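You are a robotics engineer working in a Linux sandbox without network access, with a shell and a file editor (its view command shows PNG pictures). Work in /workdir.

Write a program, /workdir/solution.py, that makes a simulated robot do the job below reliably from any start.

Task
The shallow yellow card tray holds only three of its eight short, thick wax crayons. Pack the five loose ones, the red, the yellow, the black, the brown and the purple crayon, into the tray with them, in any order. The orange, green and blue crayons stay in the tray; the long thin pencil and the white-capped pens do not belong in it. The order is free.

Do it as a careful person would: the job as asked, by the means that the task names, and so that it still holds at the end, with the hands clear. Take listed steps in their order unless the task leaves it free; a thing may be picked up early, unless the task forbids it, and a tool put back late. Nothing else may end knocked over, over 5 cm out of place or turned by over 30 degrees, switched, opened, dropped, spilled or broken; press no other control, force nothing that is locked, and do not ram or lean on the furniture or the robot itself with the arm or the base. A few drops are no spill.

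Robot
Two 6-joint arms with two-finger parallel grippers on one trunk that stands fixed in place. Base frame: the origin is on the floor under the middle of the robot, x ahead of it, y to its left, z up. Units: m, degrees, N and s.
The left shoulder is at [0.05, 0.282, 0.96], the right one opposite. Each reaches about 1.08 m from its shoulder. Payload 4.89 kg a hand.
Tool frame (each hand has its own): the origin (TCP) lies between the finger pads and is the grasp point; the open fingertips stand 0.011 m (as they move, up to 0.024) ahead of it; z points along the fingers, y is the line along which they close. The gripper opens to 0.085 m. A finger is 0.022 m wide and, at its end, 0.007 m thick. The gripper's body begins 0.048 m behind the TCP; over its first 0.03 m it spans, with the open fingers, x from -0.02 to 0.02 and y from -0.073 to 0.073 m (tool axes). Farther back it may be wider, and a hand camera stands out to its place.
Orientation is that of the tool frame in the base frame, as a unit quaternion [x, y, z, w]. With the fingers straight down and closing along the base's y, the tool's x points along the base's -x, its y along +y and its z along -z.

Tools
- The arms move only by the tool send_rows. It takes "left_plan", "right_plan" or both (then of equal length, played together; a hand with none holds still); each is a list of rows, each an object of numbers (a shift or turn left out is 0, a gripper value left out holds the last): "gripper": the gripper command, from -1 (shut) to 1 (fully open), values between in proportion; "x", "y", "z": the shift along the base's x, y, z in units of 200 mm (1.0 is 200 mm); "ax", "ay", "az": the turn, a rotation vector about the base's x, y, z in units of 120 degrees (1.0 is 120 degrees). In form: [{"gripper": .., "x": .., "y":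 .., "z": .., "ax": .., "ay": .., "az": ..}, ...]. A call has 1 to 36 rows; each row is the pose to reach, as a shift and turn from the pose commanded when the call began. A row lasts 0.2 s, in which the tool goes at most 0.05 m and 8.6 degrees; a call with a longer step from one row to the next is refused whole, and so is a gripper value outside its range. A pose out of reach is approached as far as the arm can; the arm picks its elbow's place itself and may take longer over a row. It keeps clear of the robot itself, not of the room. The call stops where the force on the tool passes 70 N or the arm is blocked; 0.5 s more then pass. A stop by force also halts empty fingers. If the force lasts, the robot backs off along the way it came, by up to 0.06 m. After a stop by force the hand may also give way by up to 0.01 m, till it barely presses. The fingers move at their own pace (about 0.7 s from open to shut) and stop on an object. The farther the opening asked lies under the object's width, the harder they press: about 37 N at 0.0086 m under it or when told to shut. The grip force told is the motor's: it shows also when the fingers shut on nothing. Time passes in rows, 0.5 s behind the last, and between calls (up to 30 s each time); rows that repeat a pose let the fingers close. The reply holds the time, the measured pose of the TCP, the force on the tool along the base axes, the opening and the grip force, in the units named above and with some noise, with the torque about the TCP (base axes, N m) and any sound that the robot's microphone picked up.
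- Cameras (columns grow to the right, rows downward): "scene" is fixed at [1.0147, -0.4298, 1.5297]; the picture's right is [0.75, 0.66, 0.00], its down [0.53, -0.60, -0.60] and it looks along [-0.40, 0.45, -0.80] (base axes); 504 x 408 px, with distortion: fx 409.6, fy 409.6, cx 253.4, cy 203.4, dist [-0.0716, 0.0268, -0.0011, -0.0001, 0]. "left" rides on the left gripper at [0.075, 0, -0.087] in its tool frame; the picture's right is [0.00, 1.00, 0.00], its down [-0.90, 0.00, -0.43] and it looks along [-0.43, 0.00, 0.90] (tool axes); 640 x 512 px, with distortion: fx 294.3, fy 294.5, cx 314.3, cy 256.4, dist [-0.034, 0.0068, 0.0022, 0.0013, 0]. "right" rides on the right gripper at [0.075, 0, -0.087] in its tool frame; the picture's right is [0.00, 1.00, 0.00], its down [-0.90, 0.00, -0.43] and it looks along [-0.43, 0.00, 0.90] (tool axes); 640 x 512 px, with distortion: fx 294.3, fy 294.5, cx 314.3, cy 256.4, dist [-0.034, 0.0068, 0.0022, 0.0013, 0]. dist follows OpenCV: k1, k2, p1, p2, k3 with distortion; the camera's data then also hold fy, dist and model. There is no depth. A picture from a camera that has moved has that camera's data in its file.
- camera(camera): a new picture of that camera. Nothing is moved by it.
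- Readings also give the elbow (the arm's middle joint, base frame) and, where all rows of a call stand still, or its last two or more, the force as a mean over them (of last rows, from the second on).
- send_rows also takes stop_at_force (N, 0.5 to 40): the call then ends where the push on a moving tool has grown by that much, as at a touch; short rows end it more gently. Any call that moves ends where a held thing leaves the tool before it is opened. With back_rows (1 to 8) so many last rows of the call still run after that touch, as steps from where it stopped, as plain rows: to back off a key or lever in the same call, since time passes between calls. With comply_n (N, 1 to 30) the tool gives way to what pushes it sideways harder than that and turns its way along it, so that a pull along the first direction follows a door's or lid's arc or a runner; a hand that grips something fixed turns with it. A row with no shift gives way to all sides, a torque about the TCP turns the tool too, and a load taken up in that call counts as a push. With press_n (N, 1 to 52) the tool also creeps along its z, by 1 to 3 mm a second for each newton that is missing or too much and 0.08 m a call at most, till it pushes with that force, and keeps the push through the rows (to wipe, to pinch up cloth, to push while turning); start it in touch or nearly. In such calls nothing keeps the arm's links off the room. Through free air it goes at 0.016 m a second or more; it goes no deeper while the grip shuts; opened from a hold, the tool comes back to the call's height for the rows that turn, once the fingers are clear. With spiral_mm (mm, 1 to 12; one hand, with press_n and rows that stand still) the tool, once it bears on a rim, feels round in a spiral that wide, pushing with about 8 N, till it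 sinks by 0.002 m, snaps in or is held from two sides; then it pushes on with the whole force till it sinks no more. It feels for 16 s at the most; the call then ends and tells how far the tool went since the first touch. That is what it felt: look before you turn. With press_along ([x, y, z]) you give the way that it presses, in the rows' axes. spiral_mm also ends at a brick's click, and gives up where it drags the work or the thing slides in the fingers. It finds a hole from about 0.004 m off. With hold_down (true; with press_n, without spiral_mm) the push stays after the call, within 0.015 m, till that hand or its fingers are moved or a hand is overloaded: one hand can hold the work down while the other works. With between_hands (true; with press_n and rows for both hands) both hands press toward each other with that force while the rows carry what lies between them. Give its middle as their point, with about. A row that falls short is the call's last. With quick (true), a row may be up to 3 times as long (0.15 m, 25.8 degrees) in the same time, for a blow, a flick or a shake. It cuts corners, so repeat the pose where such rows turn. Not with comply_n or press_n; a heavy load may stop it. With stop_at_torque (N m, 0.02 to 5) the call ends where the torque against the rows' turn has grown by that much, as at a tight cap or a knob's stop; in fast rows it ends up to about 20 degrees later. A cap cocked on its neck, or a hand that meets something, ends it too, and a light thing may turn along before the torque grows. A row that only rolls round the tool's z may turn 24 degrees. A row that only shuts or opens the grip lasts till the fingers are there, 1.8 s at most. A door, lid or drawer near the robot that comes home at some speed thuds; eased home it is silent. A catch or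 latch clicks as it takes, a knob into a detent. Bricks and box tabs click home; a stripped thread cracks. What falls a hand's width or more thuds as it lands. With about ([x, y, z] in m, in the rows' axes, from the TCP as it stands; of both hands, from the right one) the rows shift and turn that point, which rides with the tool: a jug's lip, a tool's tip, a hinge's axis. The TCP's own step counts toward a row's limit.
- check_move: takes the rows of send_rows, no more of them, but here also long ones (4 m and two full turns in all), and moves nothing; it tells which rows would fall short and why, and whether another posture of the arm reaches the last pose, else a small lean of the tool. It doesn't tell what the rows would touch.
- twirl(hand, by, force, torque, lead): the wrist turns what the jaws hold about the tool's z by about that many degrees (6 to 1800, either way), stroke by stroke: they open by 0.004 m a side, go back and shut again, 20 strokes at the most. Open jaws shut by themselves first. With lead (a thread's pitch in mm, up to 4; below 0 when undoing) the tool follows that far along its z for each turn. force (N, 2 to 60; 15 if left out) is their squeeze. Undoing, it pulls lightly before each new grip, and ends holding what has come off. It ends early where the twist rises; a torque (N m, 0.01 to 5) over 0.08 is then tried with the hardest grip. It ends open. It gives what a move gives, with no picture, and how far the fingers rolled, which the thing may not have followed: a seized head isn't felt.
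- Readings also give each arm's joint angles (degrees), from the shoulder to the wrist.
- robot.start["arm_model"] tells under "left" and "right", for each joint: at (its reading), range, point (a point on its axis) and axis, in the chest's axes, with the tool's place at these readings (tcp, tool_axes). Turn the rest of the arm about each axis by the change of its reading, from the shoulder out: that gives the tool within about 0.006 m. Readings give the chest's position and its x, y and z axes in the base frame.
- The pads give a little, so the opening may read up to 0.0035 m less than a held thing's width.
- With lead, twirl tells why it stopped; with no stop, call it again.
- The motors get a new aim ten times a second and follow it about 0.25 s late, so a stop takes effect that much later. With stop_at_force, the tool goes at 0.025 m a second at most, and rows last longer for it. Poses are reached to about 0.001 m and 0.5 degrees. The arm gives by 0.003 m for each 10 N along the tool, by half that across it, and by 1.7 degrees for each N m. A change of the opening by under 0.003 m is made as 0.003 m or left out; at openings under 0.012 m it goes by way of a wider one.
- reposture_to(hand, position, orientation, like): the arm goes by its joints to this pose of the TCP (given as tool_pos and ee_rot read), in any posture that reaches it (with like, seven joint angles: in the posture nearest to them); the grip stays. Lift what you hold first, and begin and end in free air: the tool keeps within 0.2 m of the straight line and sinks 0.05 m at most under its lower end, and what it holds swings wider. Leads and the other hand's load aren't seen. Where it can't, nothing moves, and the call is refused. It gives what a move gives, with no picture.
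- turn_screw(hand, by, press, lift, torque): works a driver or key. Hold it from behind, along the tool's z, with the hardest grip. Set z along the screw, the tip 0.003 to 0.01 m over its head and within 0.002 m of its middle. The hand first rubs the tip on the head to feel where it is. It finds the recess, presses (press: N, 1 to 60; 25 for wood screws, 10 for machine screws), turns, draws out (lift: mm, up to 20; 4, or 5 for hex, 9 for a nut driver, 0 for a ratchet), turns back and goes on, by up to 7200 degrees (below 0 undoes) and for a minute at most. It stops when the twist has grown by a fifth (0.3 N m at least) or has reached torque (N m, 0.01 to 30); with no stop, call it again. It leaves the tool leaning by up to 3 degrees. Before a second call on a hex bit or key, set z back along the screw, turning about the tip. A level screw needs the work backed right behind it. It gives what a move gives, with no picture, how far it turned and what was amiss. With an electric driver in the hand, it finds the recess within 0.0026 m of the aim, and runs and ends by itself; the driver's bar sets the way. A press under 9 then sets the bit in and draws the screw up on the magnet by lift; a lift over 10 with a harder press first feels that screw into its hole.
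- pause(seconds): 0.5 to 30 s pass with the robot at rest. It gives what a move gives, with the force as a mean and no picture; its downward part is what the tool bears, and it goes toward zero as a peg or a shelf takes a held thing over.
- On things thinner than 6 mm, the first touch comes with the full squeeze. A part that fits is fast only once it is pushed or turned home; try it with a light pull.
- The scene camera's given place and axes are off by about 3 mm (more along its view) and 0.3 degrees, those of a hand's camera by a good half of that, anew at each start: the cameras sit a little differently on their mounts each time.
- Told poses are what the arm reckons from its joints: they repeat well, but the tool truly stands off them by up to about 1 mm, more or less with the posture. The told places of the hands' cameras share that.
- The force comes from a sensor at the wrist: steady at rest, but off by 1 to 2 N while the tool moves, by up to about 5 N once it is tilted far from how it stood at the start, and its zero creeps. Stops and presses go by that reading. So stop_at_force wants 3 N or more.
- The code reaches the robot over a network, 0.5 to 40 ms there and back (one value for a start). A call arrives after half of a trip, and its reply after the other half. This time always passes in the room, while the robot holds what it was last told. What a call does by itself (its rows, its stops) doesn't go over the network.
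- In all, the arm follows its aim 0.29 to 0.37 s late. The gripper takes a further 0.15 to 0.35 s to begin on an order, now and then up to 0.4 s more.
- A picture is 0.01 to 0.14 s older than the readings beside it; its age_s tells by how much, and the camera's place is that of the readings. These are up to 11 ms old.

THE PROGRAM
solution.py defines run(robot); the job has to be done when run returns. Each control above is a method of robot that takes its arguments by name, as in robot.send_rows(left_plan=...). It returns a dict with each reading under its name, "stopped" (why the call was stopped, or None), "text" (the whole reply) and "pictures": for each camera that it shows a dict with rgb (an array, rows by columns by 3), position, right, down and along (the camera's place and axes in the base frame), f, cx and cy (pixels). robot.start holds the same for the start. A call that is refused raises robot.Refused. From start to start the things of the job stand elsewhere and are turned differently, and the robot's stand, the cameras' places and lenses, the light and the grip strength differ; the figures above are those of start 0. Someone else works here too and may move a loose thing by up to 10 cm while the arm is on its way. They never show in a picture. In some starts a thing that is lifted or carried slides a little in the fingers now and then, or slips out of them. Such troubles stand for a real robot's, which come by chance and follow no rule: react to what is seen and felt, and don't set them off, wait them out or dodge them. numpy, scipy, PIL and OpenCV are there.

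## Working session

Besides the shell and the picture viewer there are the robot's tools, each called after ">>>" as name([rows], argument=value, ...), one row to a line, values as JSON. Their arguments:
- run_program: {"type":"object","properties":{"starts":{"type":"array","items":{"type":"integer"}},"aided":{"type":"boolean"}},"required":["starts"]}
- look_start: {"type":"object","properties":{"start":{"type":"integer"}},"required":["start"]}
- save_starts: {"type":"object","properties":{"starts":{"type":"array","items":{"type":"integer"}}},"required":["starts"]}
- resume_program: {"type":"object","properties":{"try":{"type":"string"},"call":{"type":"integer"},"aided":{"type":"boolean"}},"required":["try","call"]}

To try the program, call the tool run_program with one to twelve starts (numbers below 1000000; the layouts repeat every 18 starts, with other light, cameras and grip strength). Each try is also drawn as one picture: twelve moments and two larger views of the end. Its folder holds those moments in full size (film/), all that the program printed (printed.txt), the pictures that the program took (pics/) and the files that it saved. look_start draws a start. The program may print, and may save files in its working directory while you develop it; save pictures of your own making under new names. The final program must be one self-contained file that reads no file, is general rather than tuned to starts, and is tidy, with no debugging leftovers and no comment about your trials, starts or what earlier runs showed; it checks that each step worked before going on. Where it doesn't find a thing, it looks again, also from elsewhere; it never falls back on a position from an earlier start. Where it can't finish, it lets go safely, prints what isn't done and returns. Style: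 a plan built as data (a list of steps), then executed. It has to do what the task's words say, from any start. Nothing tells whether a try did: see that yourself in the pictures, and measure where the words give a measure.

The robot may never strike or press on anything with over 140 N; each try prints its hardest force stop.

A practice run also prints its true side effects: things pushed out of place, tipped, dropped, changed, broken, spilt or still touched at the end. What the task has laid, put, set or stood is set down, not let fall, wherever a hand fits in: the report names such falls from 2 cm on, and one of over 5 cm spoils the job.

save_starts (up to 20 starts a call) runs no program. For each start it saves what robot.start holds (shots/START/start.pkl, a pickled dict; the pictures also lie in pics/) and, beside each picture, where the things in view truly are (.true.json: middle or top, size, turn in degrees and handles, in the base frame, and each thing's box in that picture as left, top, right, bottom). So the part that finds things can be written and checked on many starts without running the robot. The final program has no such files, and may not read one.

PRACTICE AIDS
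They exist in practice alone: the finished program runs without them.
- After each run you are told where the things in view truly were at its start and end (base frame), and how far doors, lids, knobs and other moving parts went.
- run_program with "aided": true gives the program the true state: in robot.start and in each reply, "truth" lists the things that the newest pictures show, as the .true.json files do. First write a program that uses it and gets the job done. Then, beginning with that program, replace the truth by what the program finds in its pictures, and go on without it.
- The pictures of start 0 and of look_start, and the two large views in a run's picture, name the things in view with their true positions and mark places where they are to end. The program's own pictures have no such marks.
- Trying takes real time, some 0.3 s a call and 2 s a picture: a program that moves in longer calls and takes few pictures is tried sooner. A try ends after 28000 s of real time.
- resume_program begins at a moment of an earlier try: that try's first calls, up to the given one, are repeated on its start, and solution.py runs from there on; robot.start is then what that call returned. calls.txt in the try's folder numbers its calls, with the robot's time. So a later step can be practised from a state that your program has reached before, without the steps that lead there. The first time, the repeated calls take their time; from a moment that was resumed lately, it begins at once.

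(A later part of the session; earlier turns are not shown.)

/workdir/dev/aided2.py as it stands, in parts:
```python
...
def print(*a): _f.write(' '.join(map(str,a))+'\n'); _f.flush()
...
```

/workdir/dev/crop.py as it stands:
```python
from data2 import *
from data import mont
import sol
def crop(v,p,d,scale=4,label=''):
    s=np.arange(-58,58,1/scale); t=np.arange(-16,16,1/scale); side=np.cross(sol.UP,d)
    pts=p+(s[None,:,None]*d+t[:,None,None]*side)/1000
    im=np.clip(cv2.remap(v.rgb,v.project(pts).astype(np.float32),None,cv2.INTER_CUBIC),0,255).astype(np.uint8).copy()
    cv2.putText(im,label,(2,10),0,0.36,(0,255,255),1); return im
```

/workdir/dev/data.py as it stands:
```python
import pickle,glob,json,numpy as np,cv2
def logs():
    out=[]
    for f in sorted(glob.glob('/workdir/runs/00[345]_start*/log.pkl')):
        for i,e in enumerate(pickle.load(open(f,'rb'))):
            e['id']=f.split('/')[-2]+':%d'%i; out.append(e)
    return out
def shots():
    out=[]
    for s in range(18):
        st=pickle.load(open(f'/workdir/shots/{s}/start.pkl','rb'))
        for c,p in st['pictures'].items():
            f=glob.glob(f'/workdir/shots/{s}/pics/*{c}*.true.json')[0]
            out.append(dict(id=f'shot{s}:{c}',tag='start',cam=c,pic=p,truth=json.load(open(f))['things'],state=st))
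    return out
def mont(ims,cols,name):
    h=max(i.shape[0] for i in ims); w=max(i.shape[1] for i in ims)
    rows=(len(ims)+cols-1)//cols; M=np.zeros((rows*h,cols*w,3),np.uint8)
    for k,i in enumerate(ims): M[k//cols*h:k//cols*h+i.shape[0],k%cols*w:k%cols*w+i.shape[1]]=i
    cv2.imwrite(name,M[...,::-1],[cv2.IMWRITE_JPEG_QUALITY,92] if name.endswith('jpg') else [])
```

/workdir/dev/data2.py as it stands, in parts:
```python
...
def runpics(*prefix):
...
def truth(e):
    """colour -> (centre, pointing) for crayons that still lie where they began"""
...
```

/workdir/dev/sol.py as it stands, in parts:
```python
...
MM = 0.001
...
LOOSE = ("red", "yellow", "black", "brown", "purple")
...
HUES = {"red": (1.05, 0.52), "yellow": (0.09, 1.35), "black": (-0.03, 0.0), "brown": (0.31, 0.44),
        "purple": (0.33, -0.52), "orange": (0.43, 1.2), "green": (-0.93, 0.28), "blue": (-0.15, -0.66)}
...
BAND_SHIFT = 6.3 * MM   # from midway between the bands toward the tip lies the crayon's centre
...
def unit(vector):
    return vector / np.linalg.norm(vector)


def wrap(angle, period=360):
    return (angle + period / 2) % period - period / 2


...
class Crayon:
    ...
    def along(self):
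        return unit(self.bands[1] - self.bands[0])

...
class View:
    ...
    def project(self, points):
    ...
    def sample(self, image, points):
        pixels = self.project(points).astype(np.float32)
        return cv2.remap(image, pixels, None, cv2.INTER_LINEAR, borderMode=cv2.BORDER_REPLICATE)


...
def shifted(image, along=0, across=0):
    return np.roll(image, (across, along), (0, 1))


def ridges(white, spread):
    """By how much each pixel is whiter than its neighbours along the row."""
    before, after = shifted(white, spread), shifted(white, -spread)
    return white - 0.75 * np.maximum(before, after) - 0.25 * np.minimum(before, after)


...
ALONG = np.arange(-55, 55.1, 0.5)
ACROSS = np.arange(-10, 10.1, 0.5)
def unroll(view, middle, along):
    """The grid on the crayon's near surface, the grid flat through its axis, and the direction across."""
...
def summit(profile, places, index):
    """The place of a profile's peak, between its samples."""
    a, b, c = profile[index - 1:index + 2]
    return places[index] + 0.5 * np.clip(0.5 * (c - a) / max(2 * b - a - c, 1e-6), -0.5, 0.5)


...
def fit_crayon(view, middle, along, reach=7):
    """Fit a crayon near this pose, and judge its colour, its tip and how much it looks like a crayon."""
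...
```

View /workdir/dev/m.png

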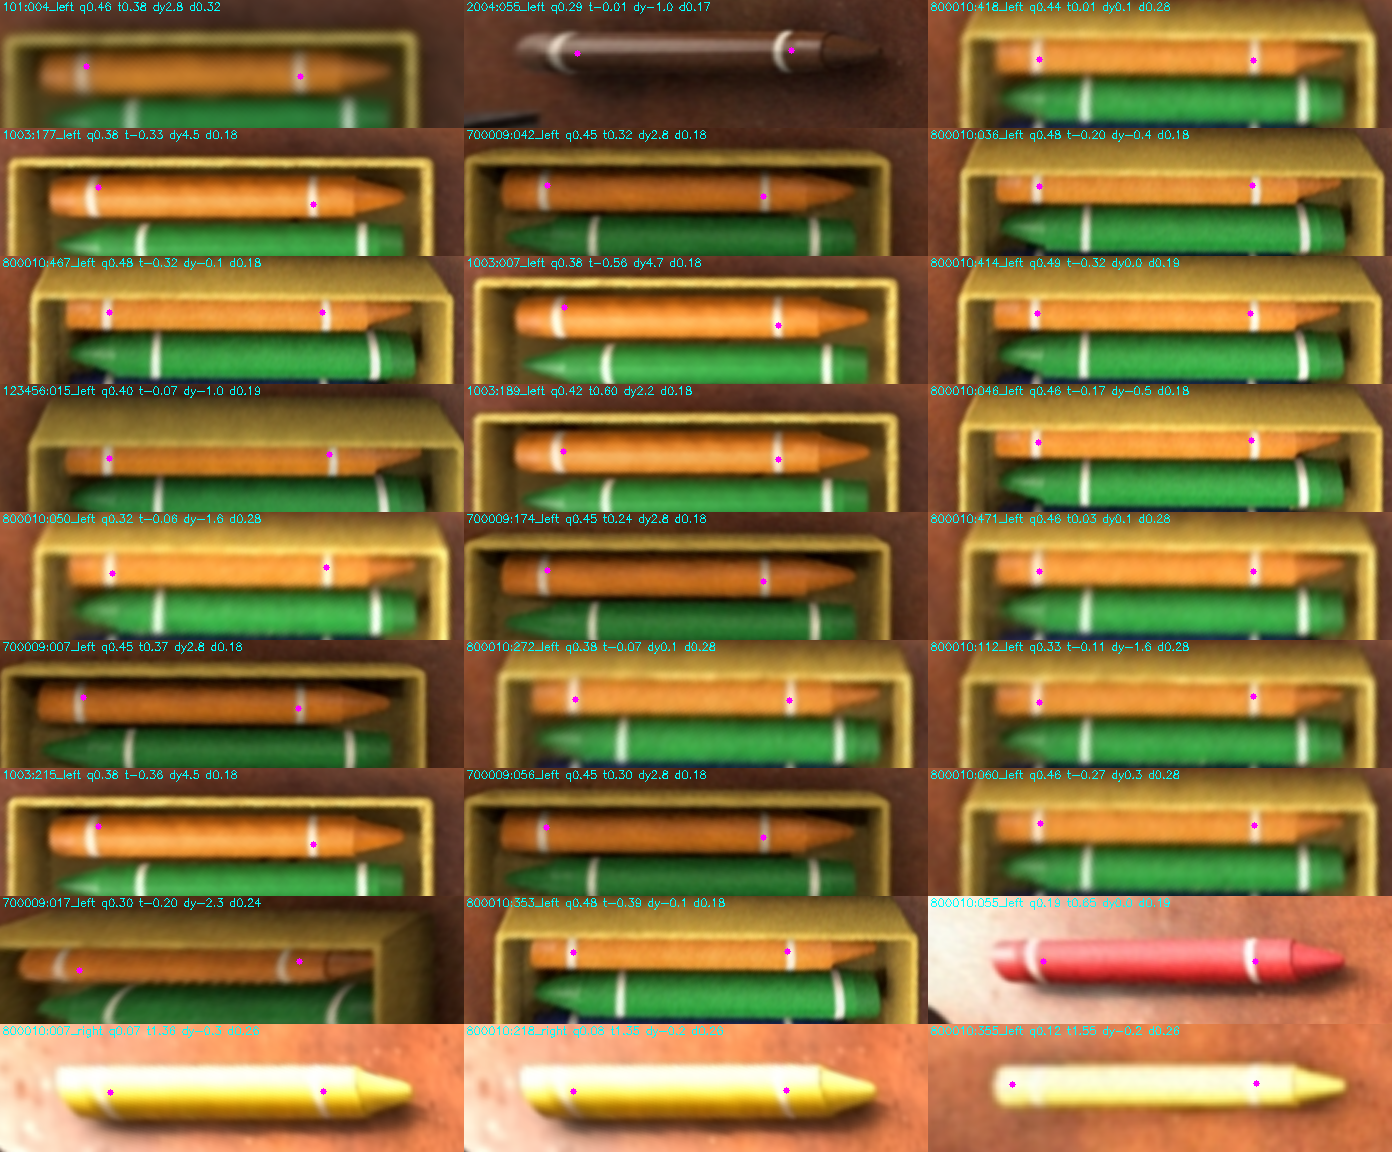

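```bash
cd /workdir/dev && python - <<'E'
from data2 import *
import ast
from sol import *
np.set_printoptions(suppress=True,precision=2,linewidth=170)
for d in sorted(glob.glob('/workdir/runs/00[67]*')):
    T=truth(dict(start=int(d.split('start')[-1]),picked=[],id=d)); picked=set(); odd=[]
    for l in open(d+'/trace.txt'):
        if l.startswith('LAY'): picked.add(l.split()[1])
        if l.startswith('   note'):
            for c,p,yaw,q,tip,gap in ast.literal_eval(l[8:]):
                if c in LOOSE and c not in picked and np.linalg.norm(T[c][0][:2]*1000-p)>8: odd.append((c,p,q,tip))
    print(d[-12:],odd[:6])
R=pickle.load(open('r20.pkl','rb'))
for c in HUES:
    B=np.array([r['body'] for r in R if r['c']==c]); t=np.log(B+12)
    F=np.c_[t[:,0]-t[:,1],(t[:,0]+t[:,1])/2-t[:,2],t.max(1)]
    print(c,[np.percentile(F[:,k],[0,5,50,95,100]) for k in range(3)])
E
```

```text
006_start100 []
006_start101 [('brown', [765.0, -146.0], 0.33, 0.05), ('brown', [760.0, -147.0], 0.32, 0.03), ('brown', [759.0, -147.0], 0.33, 0.03)]
006_start102 []
07_start1003 [('red', [796.0, 292.0], 0.33, -0.65), ('red', [796.0, 292.0], 0.31, -0.61), ('red', [796.0, 292.0], 0.27, -0.59), ('red', [796.0, 292.0], 0.34, -0.67), ('red', [796.0, 292.0], 0.35, -0.69)]
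_start123456 []
07_start2004 [('brown', [1023.0, 136.0], 0.18, -1.01), ('brown', [860.0, -151.0], 0.31, 0.08)]
_start234567 []
07_start3005 []
_start345678 [('brown', [1045.0, 142.0], 0.15, 0.81)]
7_start40006 []
7_start50007 [('brown', [923.0, 184.0], 0.2, -0.86), ('brown', [924.0, 184.0], 0.19, -0.82), ('brown', [924.0, 184.0], 0.2, -0.81)]
7_start60008 []
_start700009 []
_start800010 [('brown', [796.0, 131.0], 0.2, -1.54), ('brown', [797.0, 130.0], 0.21, -1.59), ('black', [797.0, 131.0], 0.2, -1.64), ('brown', [797.0, 131.0], 0.2, -1.69), ('brown', [797.0, 131.0], 0.19, -1.07), ('brown', [797.0, 131.0], 0.2, -1.49)]
_start900011 [('brown', [760.0, -149.0], 0.33, 0.04), ('brown', [760.0, -149.0], 0.3, 0.03), ('brown', [760.0, -149.0], 0.29, 0.02), ('brown', [759.0, -149.0], 0.31, 0.04), ('brown', [760.0, -146.0], 0.33, 0.03), ('brown', [760.0, -146.0], 0.33, 0.04)]
red [array([0.62, 0.68, 1.13, 1.27, 1.31]), array([0.33, 0.35, 0.53, 0.64, 0.67]), array([5.  , 5.08, 5.35, 5.58, 5.58])]
yellow [array([0.  , 0.  , 0.09, 0.21, 0.22]), array([0.13, 0.19, 1.14, 1.69, 1.92]), array([5.22, 5.26, 5.54, 5.59, 5.59])]
black [array([-0.04, -0.02,  0.02,  0.05,  0.09]), array([-0.04, -0.01,  0.03,  0.08,  0.1 ]), array([3.8 , 3.84, 4.13, 4.32, 4.36])]
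brown [array([0.28, 0.33, 0.39, 0.44, 0.5 ]), array([0.31, 0.39, 0.49, 0.6 , 0.66]), array([4.4 , 4.49, 4.72, 4.94, 5.  ])]
purple [array([0.25, 0.32, 0.42, 0.47, 0.51]), array([-0.57, -0.57, -0.51, -0.39, -0.24]), array([4.53, 4.61, 4.89, 5.08, 5.14])]
orange [array([0.22, 0.33, 0.46, 0.54, 0.56]), array([0.75, 0.87, 1.08, 1.3 , 1.48]), array([4.3 , 5.07, 5.47, 5.59, 5.59])]
green [array([-0.99, -0.97, -0.86, -0.61, -0.24]), array([0.22, 0.25, 0.32, 0.36, 0.54]), array([4.22, 4.71, 5.05, 5.27, 5.33])]
blue [array([-0.16, -0.13, -0.07,  0.01,  0.04]), array([-0.74, -0.71, -0.63, -0.45, -0.26]), array([4.2 , 4.59, 4.92, 5.14, 5.24])]
```

>>> save_starts(starts=[200,201,202,203,204,205,206,207,208,209,210,211,212,213,214,215,216,217,218,219])

```text
shots/200: start.pkl, pics/000_scene.true.json, pics/000_right.true.json, pics/000_left.true.json
shots/201: start.pkl, pics/000_scene.true.json, pics/000_right.true.json, pics/000_left.true.json
shots/202: start.pkl, pics/000_scene.true.json, pics/000_right.true.json, pics/000_left.true.json
shots/203: start.pkl, pics/000_scene.true.json, pics/000_right.true.json, pics/000_left.true.json
shots/204: start.pkl, pics/000_scene.true.json, pics/000_right.true.json, pics/000_left.true.json
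shots/205: start.pkl, pics/000_scene.true.json, pics/000_right.true.json, pics/000_left.true.json
shots/206: start.pkl, pics/000_scene.true.json, pics/000_right.true.json, pics/000_left.true.json
shots/207: start.pkl, pics/000_scene.true.json, pics/000_right.true.json, pics/000_left.true.json
shots/208: start.pkl, pics/000_scene.true.json, pics/000_right.true.json, pics/000_left.true.json
shots/209: start.pkl, pics/000_scene.true.json, pics/000_right.true.json, pics/000_left.true.json
shots/210: start.pkl, pics/000_scene.true.json, pics/000_right.true.json, pics/000_left.true.json
shots/211: start.pkl, pics/000_scene.true.json, pics/000_right.true.json, pics/000_left.true.json
shots/212: start.pkl, pics/000_scene.true.json, pics/000_right.true.json, pics/000_left.true.json
shots/213: start.pkl, pics/000_scene.true.json, pics/000_right.true.json, pics/000_left.true.json
shots/214: start.pkl, pics/000_scene.true.json, pics/000_right.true.json, pics/000_left.true.json
shots/215: start.pkl, pics/000_scene.true.json, pics/000_right.true.json, pics/000_left.true.json
shots/216: start.pkl, pics/000_scene.true.json, pics/000_right.true.json, pics/000_left.true.json
shots/217: start.pkl, pics/000_scene.true.json, pics/000_right.true.json, pics/000_left.true.json
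shots/218: start.pkl, pics/000_scene.true.json, pics/000_right.true.json, pics/000_left.true.json
shots/219: start.pkl, pics/000_scene.true.json, pics/000_right.true.json, pics/000_left.true.json
```

```bash
cd /workdir/dev && cat > inst.py <<'E'
"""labelled crayon instances from all pictures: PICS[i] -> loader, INST list"""
import data, data2, pickle, glob, json, os, numpy as np, cv2
from scipy.spatial.transform import Rotation
h=lambda y:np.array([np.cos(np.radians(y)),np.sin(np.radians(y)),0])
def build():
    P=[]
    os.makedirs('cache',exist_ok=True)
    L=data.logs()
    for d in glob.glob('/workdir/shots/*'):
        st=pickle.load(open(d+'/start.pkl','rb'))
        for c in('left','right'):
            L.append(dict(id=f'shot_start{d.split("/")[-1]}:{c}',tag='start',cam=c,pic=st['pictures'][c],truth=json.load(open(f'{d}/pics/000_{c}.true.json'))['things'],state=st))
    for n,e in enumerate(L):
        c=e['cam']
        if c=='scene': continue
        f=f'/workdir/dev/cache/{n}.png'; cv2.imwrite(f,np.asarray(e['pic']['rgb'])[...,::-1]); st=e['state']
        start=int(e['id'].split('start')[-1].split(':')[0]); T0=data2.truth(dict(start=start,picked=[],id=e['id']))
        T=[]
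        for o in e['truth']:
            if o['name']=='wax crayon':
                p=np.array(o['centre']); col=[k for k,(q,_) in T0.items() if np.linalg.norm(q-p)<.005]
                T.append((col[0] if col else None,p,h(o['yaw']-90),o.get('tilt',90)))
        P.append(dict(id=e['id'],file=f,pic={k:v for k,v in e['pic'].items() if k!='rgb'},tcp=np.array(st[c+'_tool_pos']),rot=Rotation.from_quat(st[c+'_ee_rot']),width=st[c+'_width'],step=e['tag'],T=T,full=True,start=start))
    for e in data2.runpics('006','007'):
        e['T']=[(c,p,d,90) for c,(p,d) in data2.truth(e).items()]; e['full']=False; P.append(e)
    pickle.dump(P,open('pics.pkl','wb'))
def load(): return pickle.load(open('/workdir/dev/pics.pkl','rb'))
view=data2.view
def visible(v,p,d,far=0.33):
    ax=p+np.linspace(-.043,.043,20)[:,None]*d; px=v.project(ax)
    return v.sample(v.free,ax[None]).mean()>0.99 and np.linalg.norm(p-v.eye)<far and px.min()>3 and px[:,0].max()<636 and px[:,1].max()<508 and p[2]<0.77
if __name__=='__main__': build()
E
python inst.py && python - <<'E'
from inst import *
from crop import crop,mont
import sol,collections
from sol import *
P=load(); print(len(P),collections.Counter(e['step'].split()[0] for e in P))
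Y=[]
for n,e in enumerate(P):
    for c,p,d,t in e['T']:
        if c=='yellow':
            v=view(e,sol)
            if visible(v,p,d,0.4):
                f=fit_crayon(v,p-BAND_SHIFT*d,d); Y.append((f.contrast.min(),n,p,d,np.linalg.norm(p-v.eye),f.quality,f.colour))
Y.sort(key=lambda y:y[0]); ims=[]; cnt=collections.Counter()
for con,n,p,d,dist,q,col in Y:
    e=P[n]; k=(e['start'],round(dist*40),round(e['tcp'][0]*20),round(e['tcp'][1]*20))
    cnt[k]+=1
    if cnt[k]>1: continue
    ims.append(crop(view(e,sol),p,d,4,f"{e['id'][9:]} {e['step'][:6]} c{con:.2f} q{q:.2f} d{dist:.2f} {col}"))
print(len(Y),len(ims)); mont(ims[:27],3,'m.png')
E
```

```text
1266 Counter({'PICK': 168, 'hover': 110, 'held': 110, 'over': 110, 'laid': 110, 'tray': 110, 'pushed': 78, 'CHECK_PACKED': 77, 'start': 76, 'LAY': 74, 'MAKE_ROOM': 63, 'RECOVER': 61, 'survey': 44, 'SURVEY': 31, 'LOCATE_TRAY': 30, 'CHECK_ALL': 14})
312 156
```

View /workdir/dev/m.png

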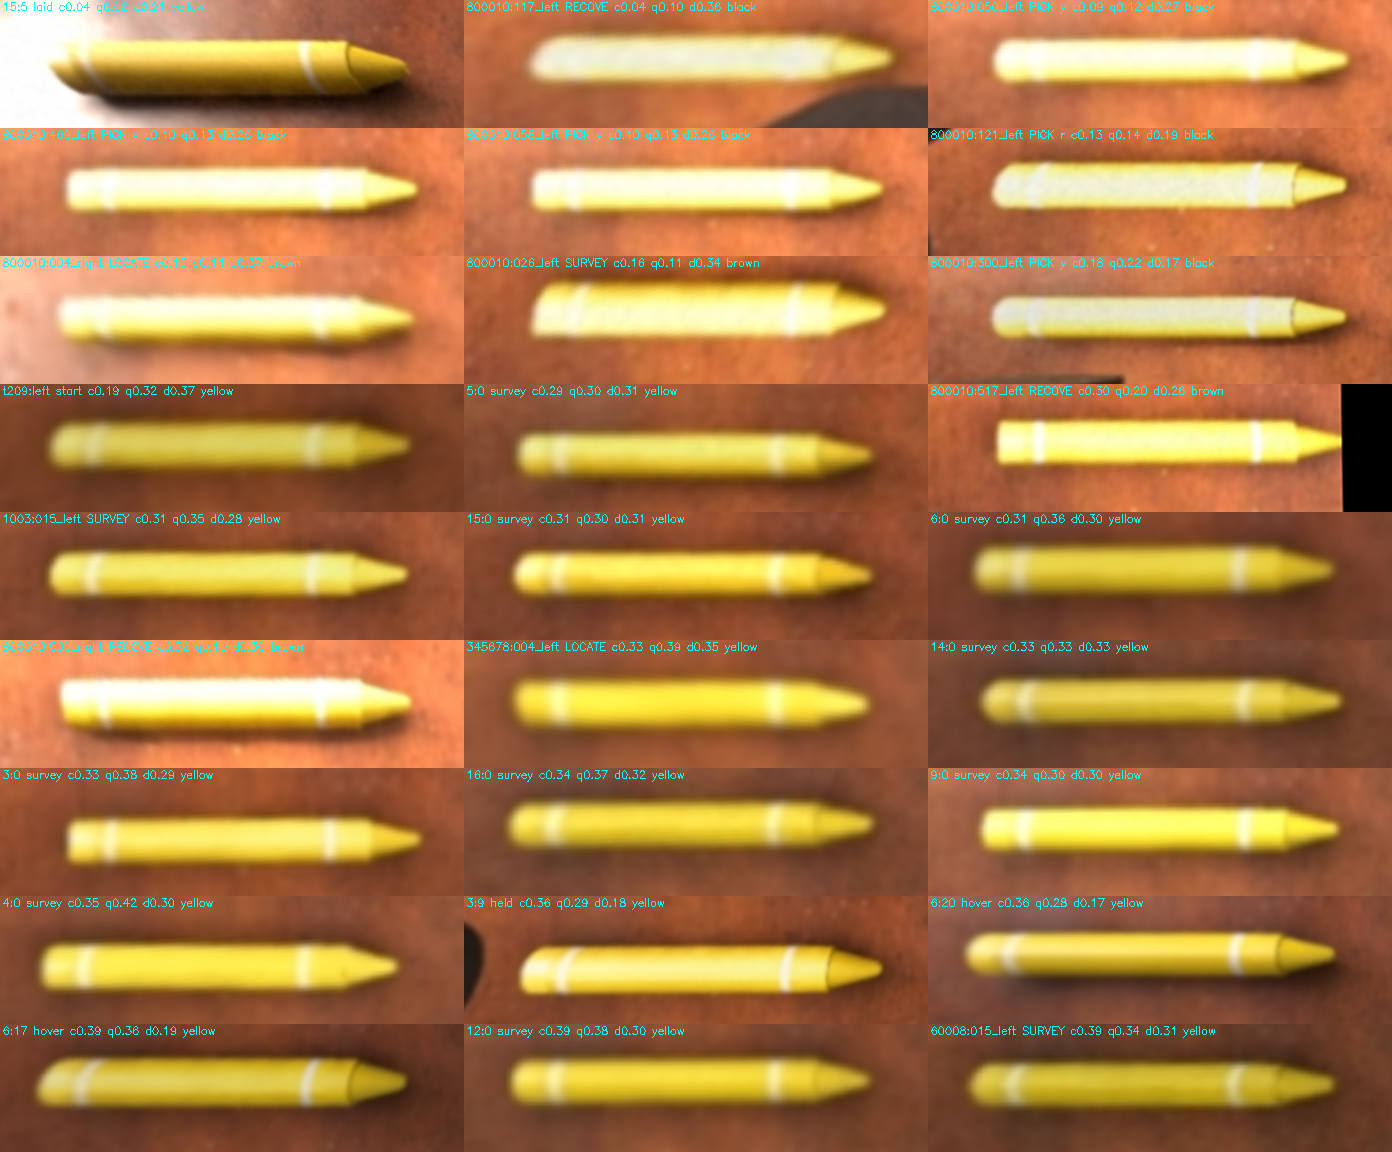

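```bash
cd /workdir/dev && cp sol.py sol_v1.py && cat > t21.py <<'E'
"""fit every labelled instance from a perturbed pose"""
from inst import *
import sys,importlib
sol=importlib.import_module(sys.argv[1] if len(sys.argv)>1 and __name__=='__main__' else 'sol')
from multiprocessing import Pool
cv2.setNumThreads(1)
P=load()
def work(n):
    e=P[n]; v=view(e,sol); out=[]; rng=np.random.default_rng(n)
    for c,p,d,t in e['T']:
        if abs(t-90)>2 or not visible(v,p,d): continue
        if e['step'] in('laid','pushed','held','over') and c is None: continue
        a=np.radians(rng.uniform(-2,2))+np.pi*rng.integers(2); d2=np.array([d[0]*np.cos(a)-d[1]*np.sin(a),d[0]*np.sin(a)+d[1]*np.cos(a),0])
        f=sol.fit_crayon(v,p-sol.BAND_SHIFT*d,d2)
        s,fl,_=sol.unroll(v,f.bands.mean(0),f.along)
        body=np.median(v.sample(v.rgb,s[np.ix_(np.abs(sol.ACROSS)<=3,np.abs(sol.ALONG)<22)]).reshape(-1,3),0)
        out.append(dict(n=n,p=p,d=d,id=e['id'],step=e['step'],c=c,named=f.colour,q=f.quality,tip=f.tip*np.sign(f.along@d),dy=sol.wrap(f.yaw-np.degrees(np.arctan2(d[1],d[0])),180),body=body,con=f.contrast,dist=np.linalg.norm(p-v.eye),gap=f.gap*1000,bands=f.bands,tray=p[2]>0.766))
    return out
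if __name__=='__main__':
    R=sum(Pool(2).map(work,range(len(P)),20),[]); pickle.dump(R,open('r21.pkl','wb'))
    np.set_printoptions(suppress=True,precision=2,linewidth=190)
    for c in list(sol.LOOSE+sol.STAYING)+[None]:
        A=[r for r in R if r['c']==c]
        print(c,len(A),'misnamed',sum(r['named']!=c for r in A),'q',np.percentile([r['q'] for r in A],[0,1,10,50]),'tip',np.percentile([r['tip'] for r in A],[0,1,10,50]),'dy',np.percentile([abs(r['dy']) for r in A],[50,90,99,100]),'gap',np.percentile([r['gap'] for r in A],[0,1,99,100]),np.median([r['body'] for r in A],0).round())
E
time python t21.py sol_v1
```

```text
red 153 misnamed 0 q [0.17 0.19 0.29 0.44] tip [0.15 0.16 0.34 0.78] dy [0.17 0.56 5.4  5.58] gap [50.9  51.8  54.87 55.12] [200.  57.  60.]
yellow 283 misnamed 54 q [0.05 0.07 0.11 0.35] tip [0.22 0.85 1.21 1.58] dy [0.15 0.36 0.72 5.02] gap [50.58 52.43 61.06 61.16] [235. 206.  52.]
black 190 misnamed 1 q [0.16 0.22 0.32 0.41] tip [-0.02 -0.01  0.43  0.72] dy [0.12 0.31 5.13 5.53] gap [50.72 51.19 55.03 55.27] [41. 41. 40.]
brown 181 misnamed 0 q [0.21 0.27 0.34 0.4 ] tip [-0.07  0.01  0.5   0.8 ] dy [0.22 0.59 4.64 5.2 ] gap [51.24 51.37 55.14 55.35] [96. 61. 43.]
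purple 146 misnamed 0 q [0.34 0.41 0.44 0.48] tip [0.54 0.9  1.09 1.34] dy [0.13 0.35 0.49 1.11] gap [51.65 51.95 55.17 55.23] [ 81.  50. 117.]
orange 478 misnamed 31 q [0.   0.13 0.35 0.45] tip [-1.   -0.38  0.27  1.18] dy [0.38 1.1  3.53 6.26] gap [52.01 52.3  55.48 66.13] [209. 126.  42.]
green 408 misnamed 25 q [0.09 0.3  0.38 0.48] tip [-0.49  0.5   0.99  1.31] dy [0.28 0.53 0.95 2.68] gap [52.09 52.31 55.43 55.71] [ 50. 132.  61.]
blue 377 misnamed 8 q [0.22 0.34 0.39 0.48] tip [-0.5   0.57  1.12  1.35] dy [0.27 0.65 2.66 3.56] gap [52.08 52.43 55.43 56.03] [ 53.  59. 117.]
None 587 misnamed 587 q [0.   0.   0.09 0.46] tip [-1.83 -1.22 -0.14  0.97] dy [ 0.28  1.09 11.07 25.36] gap [46.39 47.01 62.6  63.  ] [95. 62. 54.]
real	0m25.063s
user	0m42.471s
sys	0m5.714s
```

```bash
cd /workdir/dev && cat > show21.py <<'E'
from inst import *
from crop import crop,mont
import sol,sys,random,collections
P=load(); R=pickle.load(open('r21.pkl','rb'))
B=[r for r in R if eval(sys.argv[1])]; print(len(B),collections.Counter((r['id'].split(':')[0],r['step'][:6]) for r in B).most_common(25)); random.seed(0); random.shuffle(B); ims=[]
for r in B[:int(sys.argv[2]) if len(sys.argv)>2 else 21]:
    p,d=r['p'],r['d']; im=crop(view(P[r['n']],sol),p,d,3,f"{r['id'][9:]} {r['c']}>{r['named']} q{r['q']:.2f} t{r['tip']:.2f} dy{r['dy']:.1f}")
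    for b in r['bands']: cv2.circle(im,(int(((b-p)@d*1000+58)*3),int(((b-p)@np.cross(sol.UP,d)*1000+16)*3)),2,(255,0,255),-1)
    ims.append(im)
mont(ims,3,'m.png')
E
python show21.py "(r['c'] is None and r['q']<0.2) or (r['c'] in('orange','green','blue') and r['named']!=r['c'])" 15
```

```text
154 [(('004_start3', 'tray'), 12), (('005_start1', 'tray'), 11), (('003_start7', 'tray'), 6), (('004_start3', 'over'), 6), (('004_start8', 'tray'), 6), (('005_start10', 'tray'), 6), (('005_start12', 'tray'), 6), (('005_start13', 'tray'), 6), (('005_start27', 'tray'), 6), (('004_start3', 'hover'), 5), (('004_start7', 'tray'), 5), (('005_start1', 'hover'), 5), (('005_start4', 'tray'), 5), (('003_start6', 'hover'), 4), (('004_start3', 'held'), 4), (('004_start3', 'laid'), 4), (('004_start3', 'pushed'), 4), (('004_start8', 'hover'), 4), (('005_start24', 'hover'), 4), (('005_start35', 'tray'), 4), (('004_start6', 'hover'), 3), (('004_start8', 'over'), 3), (('004_start8', 'held'), 3), (('005_start12', 'hover'), 3), (('005_start15', 'tray'), 3)]
```

View /workdir/dev/m.png

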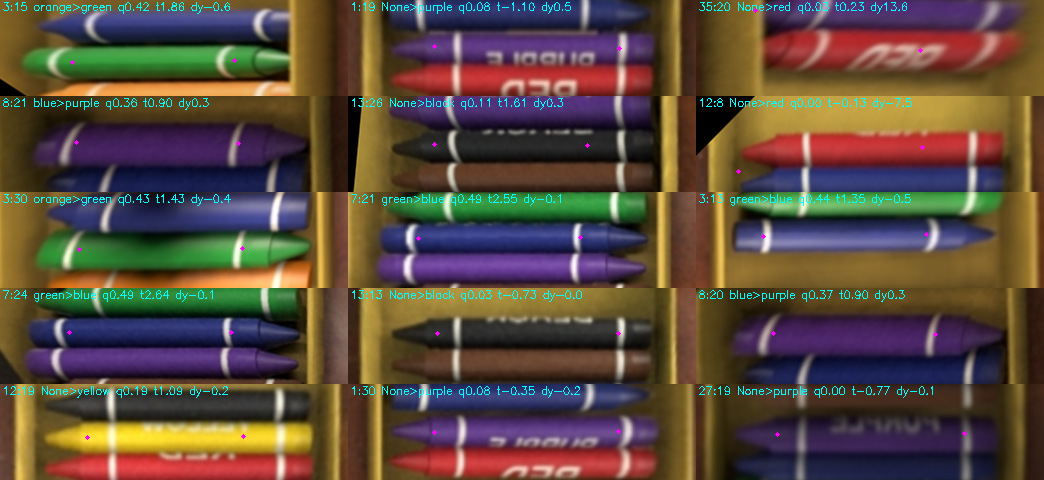

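```bash
cd /workdir/dev && cat > relabel.py <<'E'
from inst import *
import sol_v1 as sol
from multiprocessing import Pool
cv2.setNumThreads(1)
P=load()
def work(e):
    if not e['full']: return e
    v=view(e,sol); T=[]
    for c,p,d,t in e['T']:
        if abs(t-90)<=2 and visible(v,p,d) and (c is None or p[2]>0.766):
            F=[(sol.fit_crayon(v,p-k*sol.BAND_SHIFT*d,d,3),k) for k in(1,-1)]
            f,k=max(F,key=lambda x:x[0].contrast.min()); d=k*d; c=f.colour if f.quality>0.25 else (c if c else None)
        T.append((c,p,d,t))
    e['T']=T; return e
pickle.dump(Pool(2).map(work,P,20),open('pics.pkl','wb'))
E
python relabel.py; sed -i "s/if e\['step'\] in('laid','pushed','held','over') and c is None: continue/if c is None: continue/; s/+\[None\]:/:/" t21.py; python t21.py sol_v1
```

```text
red 293 misnamed 0 q [0.17 0.2  0.31 0.45] tip [-0.29 -0.06  0.39  0.81] dy [0.19 0.64 5.36 5.58] gap [50.9  51.82 55.24 55.44] [186.  53.  54.]
yellow 372 misnamed 54 q [0.05 0.07 0.11 0.37] tip [-1.58 -0.14  0.87  1.49] dy [0.16 0.4  0.75 4.95] gap [50.58 52.21 61.05 61.16] [228. 194.  43.]
black 294 misnamed 1 q [0.16 0.24 0.34 0.45] tip [-0.87 -0.16  0.4   0.73] dy [0.15 0.54 4.44 5.53] gap [50.72 51.21 55.28 55.48] [44. 43. 43.]
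brown 315 misnamed 0 q [0.21 0.25 0.31 0.41] tip [-0.57 -0.18  0.25  0.69] dy [0.23 1.06 4.56 5.2 ] gap [51.24 51.49 55.46 55.78] [93. 60. 42.]
purple 323 misnamed 0 q [0.08 0.31 0.41 0.48] tip [-0.84 -0.41  0.71  1.26] dy [0.15 0.44 1.09 1.93] gap [51.65 52.19 55.29 62.83] [ 80.  51. 117.]
orange 593 misnamed 4 q [0.05 0.14 0.34 0.45] tip [-1.   -0.38  0.36  1.27] dy [0.36 1.05 3.19 4.68] gap [52.01 52.34 55.38 56.97] [203. 121.  39.]
green 550 misnamed 3 q [0.   0.2  0.38 0.48] tip [-1.16 -0.24  0.93  1.28] dy [ 0.29  0.59  1.2  14.97] gap [47.96 52.31 55.48 67.  ] [ 47. 127.  57.]
blue 520 misnamed 2 q [0.09 0.29 0.39 0.48] tip [-2.08 -0.08  1.14  1.4 ] dy [ 0.3   0.65  1.61 11.  ] gap [52.08 52.5  55.47 60.77] [ 50.  56. 111.]
```

```bash
cd /workdir/dev && python show21.py "r['c']!='orange' and (r['tip']<0.05 or abs(r['dy'])>3)" 30
```

```text
85 [(('003_start6', 'hover'), 5), (('004_start6', 'held'), 4), (('004_start9', 'held'), 4), (('003_start6', 'held'), 3), (('004_start14', 'over'), 3), (('004_start6', 'hover'), 3), (('005_start1', 'hover'), 3), (('003_start17', 'hover'), 2), (('003_start17', 'held'), 2), (('003_start6', 'over'), 2), (('003_start6', 'tray'), 2), (('004_start3', 'hover'), 2), (('004_start6', 'over'), 2), (('004_start6', 'laid'), 2), (('004_start9', 'hover'), 2), (('005_start1', 'held'), 2), (('005_start10', 'held'), 2), (('005_start10', 'hover'), 2), (('005_start24', 'held'), 2), (('005_start27', 'held'), 2), (('005_start35', 'hover'), 2), (('007_start1003', 'MAKE_R'), 2), (('003_start17', 'tray'), 1), (('003_start6', 'laid'), 1), (('003_start7', 'tray'), 1)]
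```

View /workdir/dev/m.png

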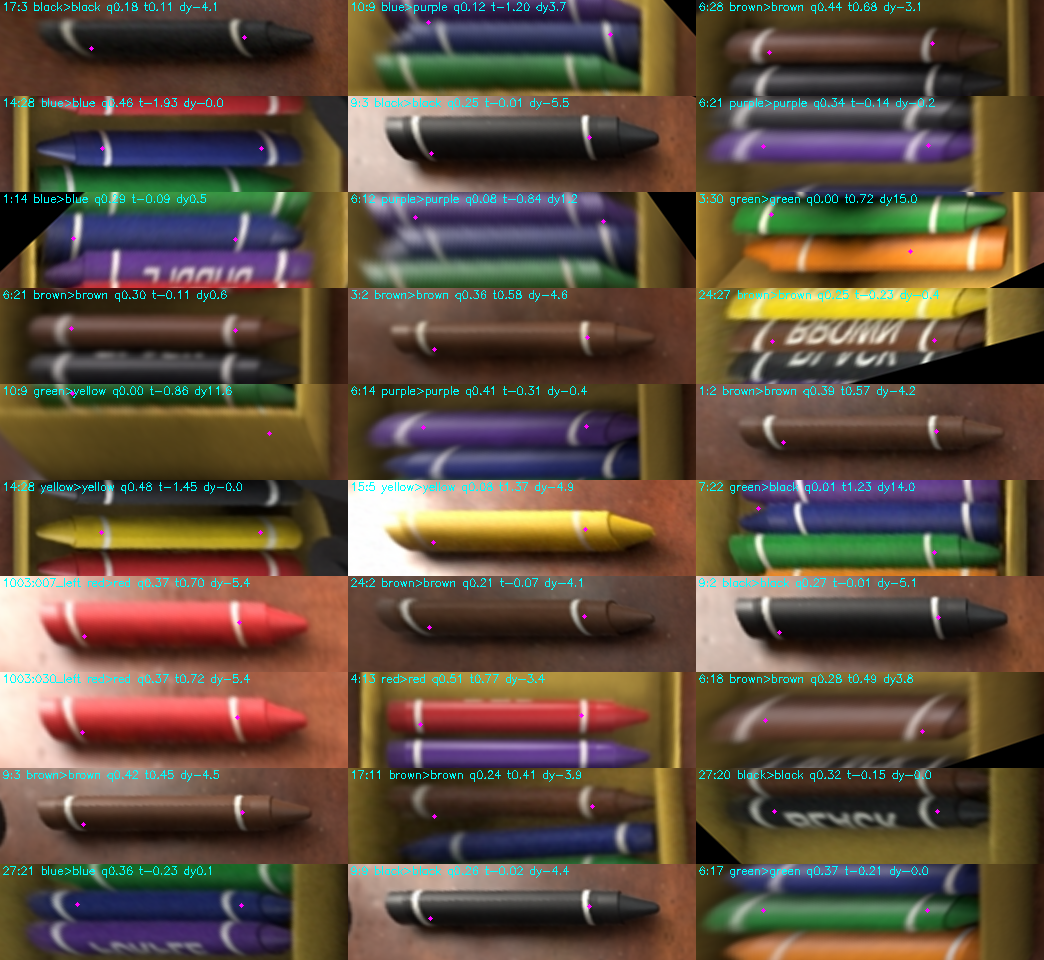

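```bash
cd /workdir/dev && cat > exp.py <<'E'
from sol_v1 import *
import os
PAR=eval(os.environ.get('PAR','{}')); par=lambda k,d:PAR.get(k,d)
def difference(change):
    return np.linalg.norm(change - par('lum',0.5) * change.mean(-1, keepdims=True), axis=-1)
def fit_bands(view, middle, along, reach):
    for reach in (reach, 3, 2):
        surface, flat, side = unroll(view, middle, along)
        ridge = ridges(view.sample(view.tone, surface).min(-1), 6)
        strips = np.array([ridge[np.abs(ACROSS - t) <= 1.5].mean(0) for t in (-2.5, 0, 2.5)])
        strips = cv2.GaussianBlur(strips, (9, 1), 1.5)
        profile = par('mx',.5)*strips.max(0) + (1-par('mx',.5))*strips.mean(0)
        strength = np.sqrt(np.maximum(profile, 0))
        first, second = ALONG[:, None], ALONG[None]
        allowed = (np.abs(first + second) < 2 * reach) & (np.abs(second - first - 55) < 8)
        pair = np.unravel_index(np.argmax((strength[:, None] + strength + 1 - par('gp',0)*((second-first-54)/8)**2) * allowed), allowed.shape)
        tone = view.sample(view.tone, flat)
        bands = []
        for index in pair:
            s = summit(profile, ALONG, index)
            section = tone[:, np.abs(ALONG - par('pos',0.82) * s) < par('len',12)].mean(1)
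            change = difference(shifted(section, 0, par('h',2)) - shifted(section, 0, -par('h',2)))
            edge = np.log((change+par('fl',.03))/(change+par('sat',.3)))
            band = ridge[:, np.abs(ALONG - s) < par('bw',2)].max(1)
            band = np.clip(2 * band / max(band[np.abs(ACROSS) <= 5].max(), 0.2), 0, 1)
            centred = np.roll(edge, 10) + np.roll(edge, -10) + par('wb',1)*np.convolve(band, np.ones(19) / 19, "same")-par('win',0)*np.convolve(edge, np.ones(11) / 11, "same")
            t = summit(centred, ACROSS, np.argmax(np.where(np.abs(ACROSS) < 3.6,centred,-99)))
            ray = middle + (s * along + t * side) * MM - view.eye
            bands.append(view.eye + ray * (middle[2] - view.eye[2]) / ray[2])
        middle, along = (bands[0] + bands[1]) / 2, unit(bands[1] - bands[0])
    return np.array(bands), profile[list(pair)]
import sol_v1; sol_v1.fit_bands=fit_bands
E
cat > t22.py <<'E'
from inst import *
import exp as sol,itertools,sys
from multiprocessing import Pool
cv2.setNumThreads(1)
P=load(); R=pickle.load(open('r21.pkl','rb')); by={}
for r in R:
    if r['q']>0.04 and r['id'] not in('004_start14:28',): by.setdefault(r['n'],[]).append(r)
V=eval(sys.argv[1])
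def work(n):
    v=view(P[n],sol); out=[]; rng=np.random.default_rng(n)
    for r in by[n]:
        d=r['d']; a=np.radians(rng.uniform(-2.5,2.5)); d2=np.array([d[0]*np.cos(a)-d[1]*np.sin(a),d[0]*np.sin(a)+d[1]*np.cos(a),0]); o=[]
        for par in V:
            sol.PAR.clear(); sol.PAR.update(par)
            b,c=sol.fit_bands(v,r['p']-sol.BAND_SHIFT*d,d2,7); e=b[1]-b[0]
            o.append((np.degrees(np.arcsin(np.cross(d,sol.unit(e))[2])),np.linalg.norm(e)*1000-53.7,c.min()))
        out.append(o)
    return out
A=np.array(sum(Pool(2).map(work,list(by)[::2],10),[])); np.set_printoptions(suppress=True,precision=2,linewidth=190)
for k,par in enumerate(V): print(par,'dy',np.percentile(abs(A[:,k,0]),[50,90,99]),'>2:',(abs(A[:,k,0])>2).sum(),'gap>3:',(abs(A[:,k,1])>3).sum(),'con',np.percentile(A[:,k,2],[0.5,2,50]),len(A))
E
time python t22.py "[{},dict(lum=0),dict(lum=.75),dict(wb=0),dict(wb=2),dict(wb=3),dict(win=.5),dict(win=1),dict(sat=1),dict(sat=.15),dict(h=1),dict(mx=0),dict(mx=1),dict(gp=.15),dict(fl=.1),dict(bw=4)]"
```

```text
{} dy [0.22 0.64 4.91] >2: 46 gap>3: 9 con [0.15 0.34 0.84] 1609
{'lum': 0} dy [0.25 1.09 6.08] >2: 104 gap>3: 15 con [0.14 0.29 0.83] 1609
{'lum': 0.75} dy [0.23 0.6  3.09] >2: 32 gap>3: 12 con [0.14 0.36 0.84] 1609
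{'wb': 0} dy [0.24 0.75 6.48] >2: 73 gap>3: 19 con [0.08 0.27 0.83] 1609
{'wb': 2} dy [0.22 0.64 4.  ] >2: 37 gap>3: 8 con [0.15 0.34 0.84] 1609
{'wb': 3} dy [0.22 0.66 3.84] >2: 42 gap>3: 9 con [0.15 0.34 0.84] 1609
{'win': 0.5} dy [0.23 0.64 5.22] >2: 46 gap>3: 10 con [0.13 0.34 0.84] 1609
{'win': 1} dy [0.24 0.64 5.49] >2: 42 gap>3: 9 con [0.11 0.31 0.84] 1609
{'sat': 1} dy [0.23 0.69 5.62] >2: 57 gap>3: 12 con [0.13 0.32 0.84] 1609
{'sat': 0.15} dy [0.22 0.64 4.41] >2: 38 gap>3: 11 con [0.15 0.34 0.84] 1609
{'h': 1} dy [0.22 0.6  4.43] >2: 50 gap>3: 8 con [0.14 0.35 0.84] 1609
{'mx': 0} dy [0.22 0.65 5.38] >2: 47 gap>3: 15 con [0.11 0.24 0.8 ] 1609
{'mx': 1} dy [0.22 0.65 4.78] >2: 46 gap>3: 6 con [0.17 0.4  0.88] 1609
{'gp': 0.15} dy [0.22 0.65 4.91] >2: 47 gap>3: 2 con [0.13 0.34 0.84] 1609
{'fl': 0.1} dy [0.22 0.63 4.37] >2: 37 gap>3: 7 con [0.15 0.34 0.84] 1609
{'bw': 4} dy [0.23 0.66 4.91] >2: 48 gap>3: 9 con [0.14 0.36 0.84] 1609
real	1m20.085s
user	2m34.457s
sys	0m1.946s
```

```bash
cd /workdir/dev && cat > exp.py <<'E'
from sol_v1 import *
import os
PAR=eval(os.environ.get('PAR','{}')); par=lambda k,d:PAR.get(k,d)
def difference(change):
    return np.linalg.norm(change - par('lum',0.7) * change.mean(-1, keepdims=True), axis=-1)
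def fit_bands(view, middle, along, reach):
    near = np.abs(ACROSS) <= 4
    for reach in (reach, 3, 2)[:par('it',2)]:
        surface, flat, side = unroll(view, middle, along)
        girth = surface[np.abs(ACROSS) <= par('g',4)][::2]
        rings = np.array([ridges(view.sample(view.tone, girth + t * MM * side).min(-1), 6) for t in ACROSS[near]])
        tone = cv2.blur(view.sample(view.tone, flat), (par('len',41), 1))
        change = difference(shifted(tone, 0, par('h',2)) - shifted(tone, 0, -par('h',2)))
        edge = np.sqrt(change / (change + par('sat',.3)))
        sides = (shifted(edge, 0, 10) * shifted(edge, 0, -10))[near]
        sides = sides[:, np.searchsorted(ALONG, par('pos',0.75) * ALONG)]
        band = (np.maximum(rings, 0)**par('pw',.5)).mean(1)
        score = cv2.GaussianBlur(band*(sides+par('fl',.5)), (0, 0), par('bl',1))
        strength = score.max(0)
        first, second = ALONG[:, None], ALONG[None]
        allowed = (np.abs(first + second) < 2 * reach) & (np.abs(second - first - 55) < 8)
        pair = np.unravel_index(np.argmax((strength[:, None] + strength + 1 - par('gp',0.1)*((second-first-54)/8)**2) * allowed), allowed.shape)
        bands, contrast = [], []
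        for index in pair:
            row = score[1:-1, index].argmax() + 1
            s, t = summit(score[row], ALONG, index), summit(score[:, index], ACROSS[near], row)
            ray = middle + (s * along + t * side) * MM - view.eye
            bands.append(view.eye + ray * (middle[2] - view.eye[2]) / ray[2])
            contrast.append(np.percentile(rings[row, :, index], par('pc',70)))
        middle, along = (bands[0] + bands[1]) / 2, unit(bands[1] - bands[0])
    return np.array(bands), np.array(contrast)
import sol_v1; sol_v1.fit_bands=fit_bands
E
time python t22.py "[{},dict(it=3),dict(lum=.5),dict(lum=.9),dict(fl=0),dict(fl=.2),dict(fl=2),dict(g=4.5),dict(g=5),dict(pw=.3),dict(pw=1),dict(sat=1),dict(h=1),dict(bl=1.5),dict(len=21)]"
```

```text
{} dy [0.21 0.53 1.05] >2: 5 gap>3: 4 con [0.19 0.51 1.1 ] 1609
{'it': 3} dy [0.21 0.53 1.14] >2: 3 gap>3: 4 con [0.19 0.51 1.1 ] 1609
{'lum': 0.5} dy [0.21 0.53 1.17] >2: 4 gap>3: 7 con [0.19 0.51 1.1 ] 1609
{'lum': 0.9} dy [0.22 0.58 1.38] >2: 8 gap>3: 4 con [0.21 0.5  1.1 ] 1609
{'fl': 0} dy [0.22 0.54 1.97] >2: 16 gap>3: 0 con [0.15 0.5  1.1 ] 1609
{'fl': 0.2} dy [0.21 0.53 1.1 ] >2: 5 gap>3: 0 con [0.17 0.5  1.1 ] 1609
{'fl': 2} dy [0.21 0.55 1.2 ] >2: 4 gap>3: 10 con [0.21 0.51 1.1 ] 1609
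{'g': 4.5} dy [0.21 0.52 1.21] >2: 4 gap>3: 2 con [0.18 0.5  1.09] 1609
{'g': 5} dy [0.22 0.51 1.12] >2: 7 gap>3: 2 con [0.14 0.49 1.07] 1609
{'pw': 0.3} dy [0.21 0.52 1.02] >2: 4 gap>3: 5 con [0.17 0.5  1.1 ] 1609
{'pw': 1} dy [0.21 0.53 1.13] >2: 3 gap>3: 1 con [0.26 0.51 1.1 ] 1609
{'sat': 1} dy [0.21 0.53 1.  ] >2: 5 gap>3: 1 con [0.18 0.51 1.1 ] 1609
{'h': 1} dy [0.21 0.53 1.05] >2: 4 gap>3: 3 con [0.19 0.51 1.1 ] 1609
{'bl': 1.5} dy [0.21 0.53 1.  ] >2: 2 gap>3: 6 con [0.19 0.51 1.1 ] 1609
{'len': 21} dy [0.21 0.53 1.26] >2: 5 gap>3: 4 con [0.19 0.5  1.1 ] 1609
real	2m39.781s
user	5m9.548s
sys	0m2.446s
```

```bash
cd /workdir/dev && sed -i "s/par('pw',.5)/par('pw',1)/; s/par('fl',.5)/par('fl',.3)/; s/par('sat',.3)/par('sat',.5)/; s/par('bl',1)/par('bl',1.2)/" exp.py && cat > t23.py <<'E'
"""cache unrolled patches, tip toward +s"""
from inst import *
import exp as sol
from multiprocessing import Pool
cv2.setNumThreads(1)
P=load(); R=pickle.load(open('r21.pkl','rb')); by={}
for r in R:
    if r['q']>0.04 and r['id'] not in('004_start14:28',): by.setdefault(r['n'],[]).append(r)
def work(n):
    v=view(P[n],sol); out=[]
    for r in by[n]:
        d=r['d']; b,c=sol.fit_bands(v,r['p']-sol.BAND_SHIFT*d,d,7); a=sol.unit(b[1]-b[0]); m=b.mean(0)
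        s,f,side=sol.unroll(v,m,a); e=v.eye-m; perp=np.linalg.norm(np.cross(e,a))
        out.append(dict(r,flat=v.sample(v.tone,f).astype(np.float16),surf=v.sample(v.tone,s).astype(np.float16),ea=e@a,perp=perp,con=c,gap2=np.linalg.norm(b[1]-b[0])*1000,ds=(m-r['bands'].mean(0))@a*1000))
    return out
A=sum(Pool(2).map(work,list(by),10),[]); pickle.dump(A,open('patches.pkl','wb'))
print(np.percentile([a['gap2'] for a in A],[1,10,50,90,99]),np.percentile([a['gap'] for a in A],[1,10,50,90,99]),np.percentile([a['ds'] for a in A],[1,10,50,90,99]))
from data import mont
ims=[]
for lo,hi in((-9,-.9),(-.9,-.5),(-.5,-.15),(-.15,.15),(.15,.5),(.5,.9)):
  for c,t in(('brown',False),('yellow',True),('orange',True)):
    B=[a['flat'].astype(np.float32) for a in A if lo<a['ea']/a['perp']<hi and a['c']==c and a['tray']==t]
    im=np.clip(np.exp(np.mean(B,0))-12,0,255).astype(np.uint8) if B else np.zeros((41,221,3),np.uint8); im=cv2.resize(im,None,fx=2,fy=2); cv2.putText(im,f'{lo} {len(B)}',(2,10),0,.4,(255,255,255),1)
    for s in(-43,-37,37,43,49): im[:8,int((s+55)*4)]=255
    ims.append(im)
mont(ims,3,'m.png')
E
python t23.py
```

```text
[52.26905744 52.97829485 53.75055217 54.61224135 55.31184179] [52.1591294  52.96577478 53.77045193 54.68681742 55.63947158] [-4.07284066e-01 -2.64368391e-02  1.75057924e-03  3.74150579e-02
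  1.97386973e+00]
```

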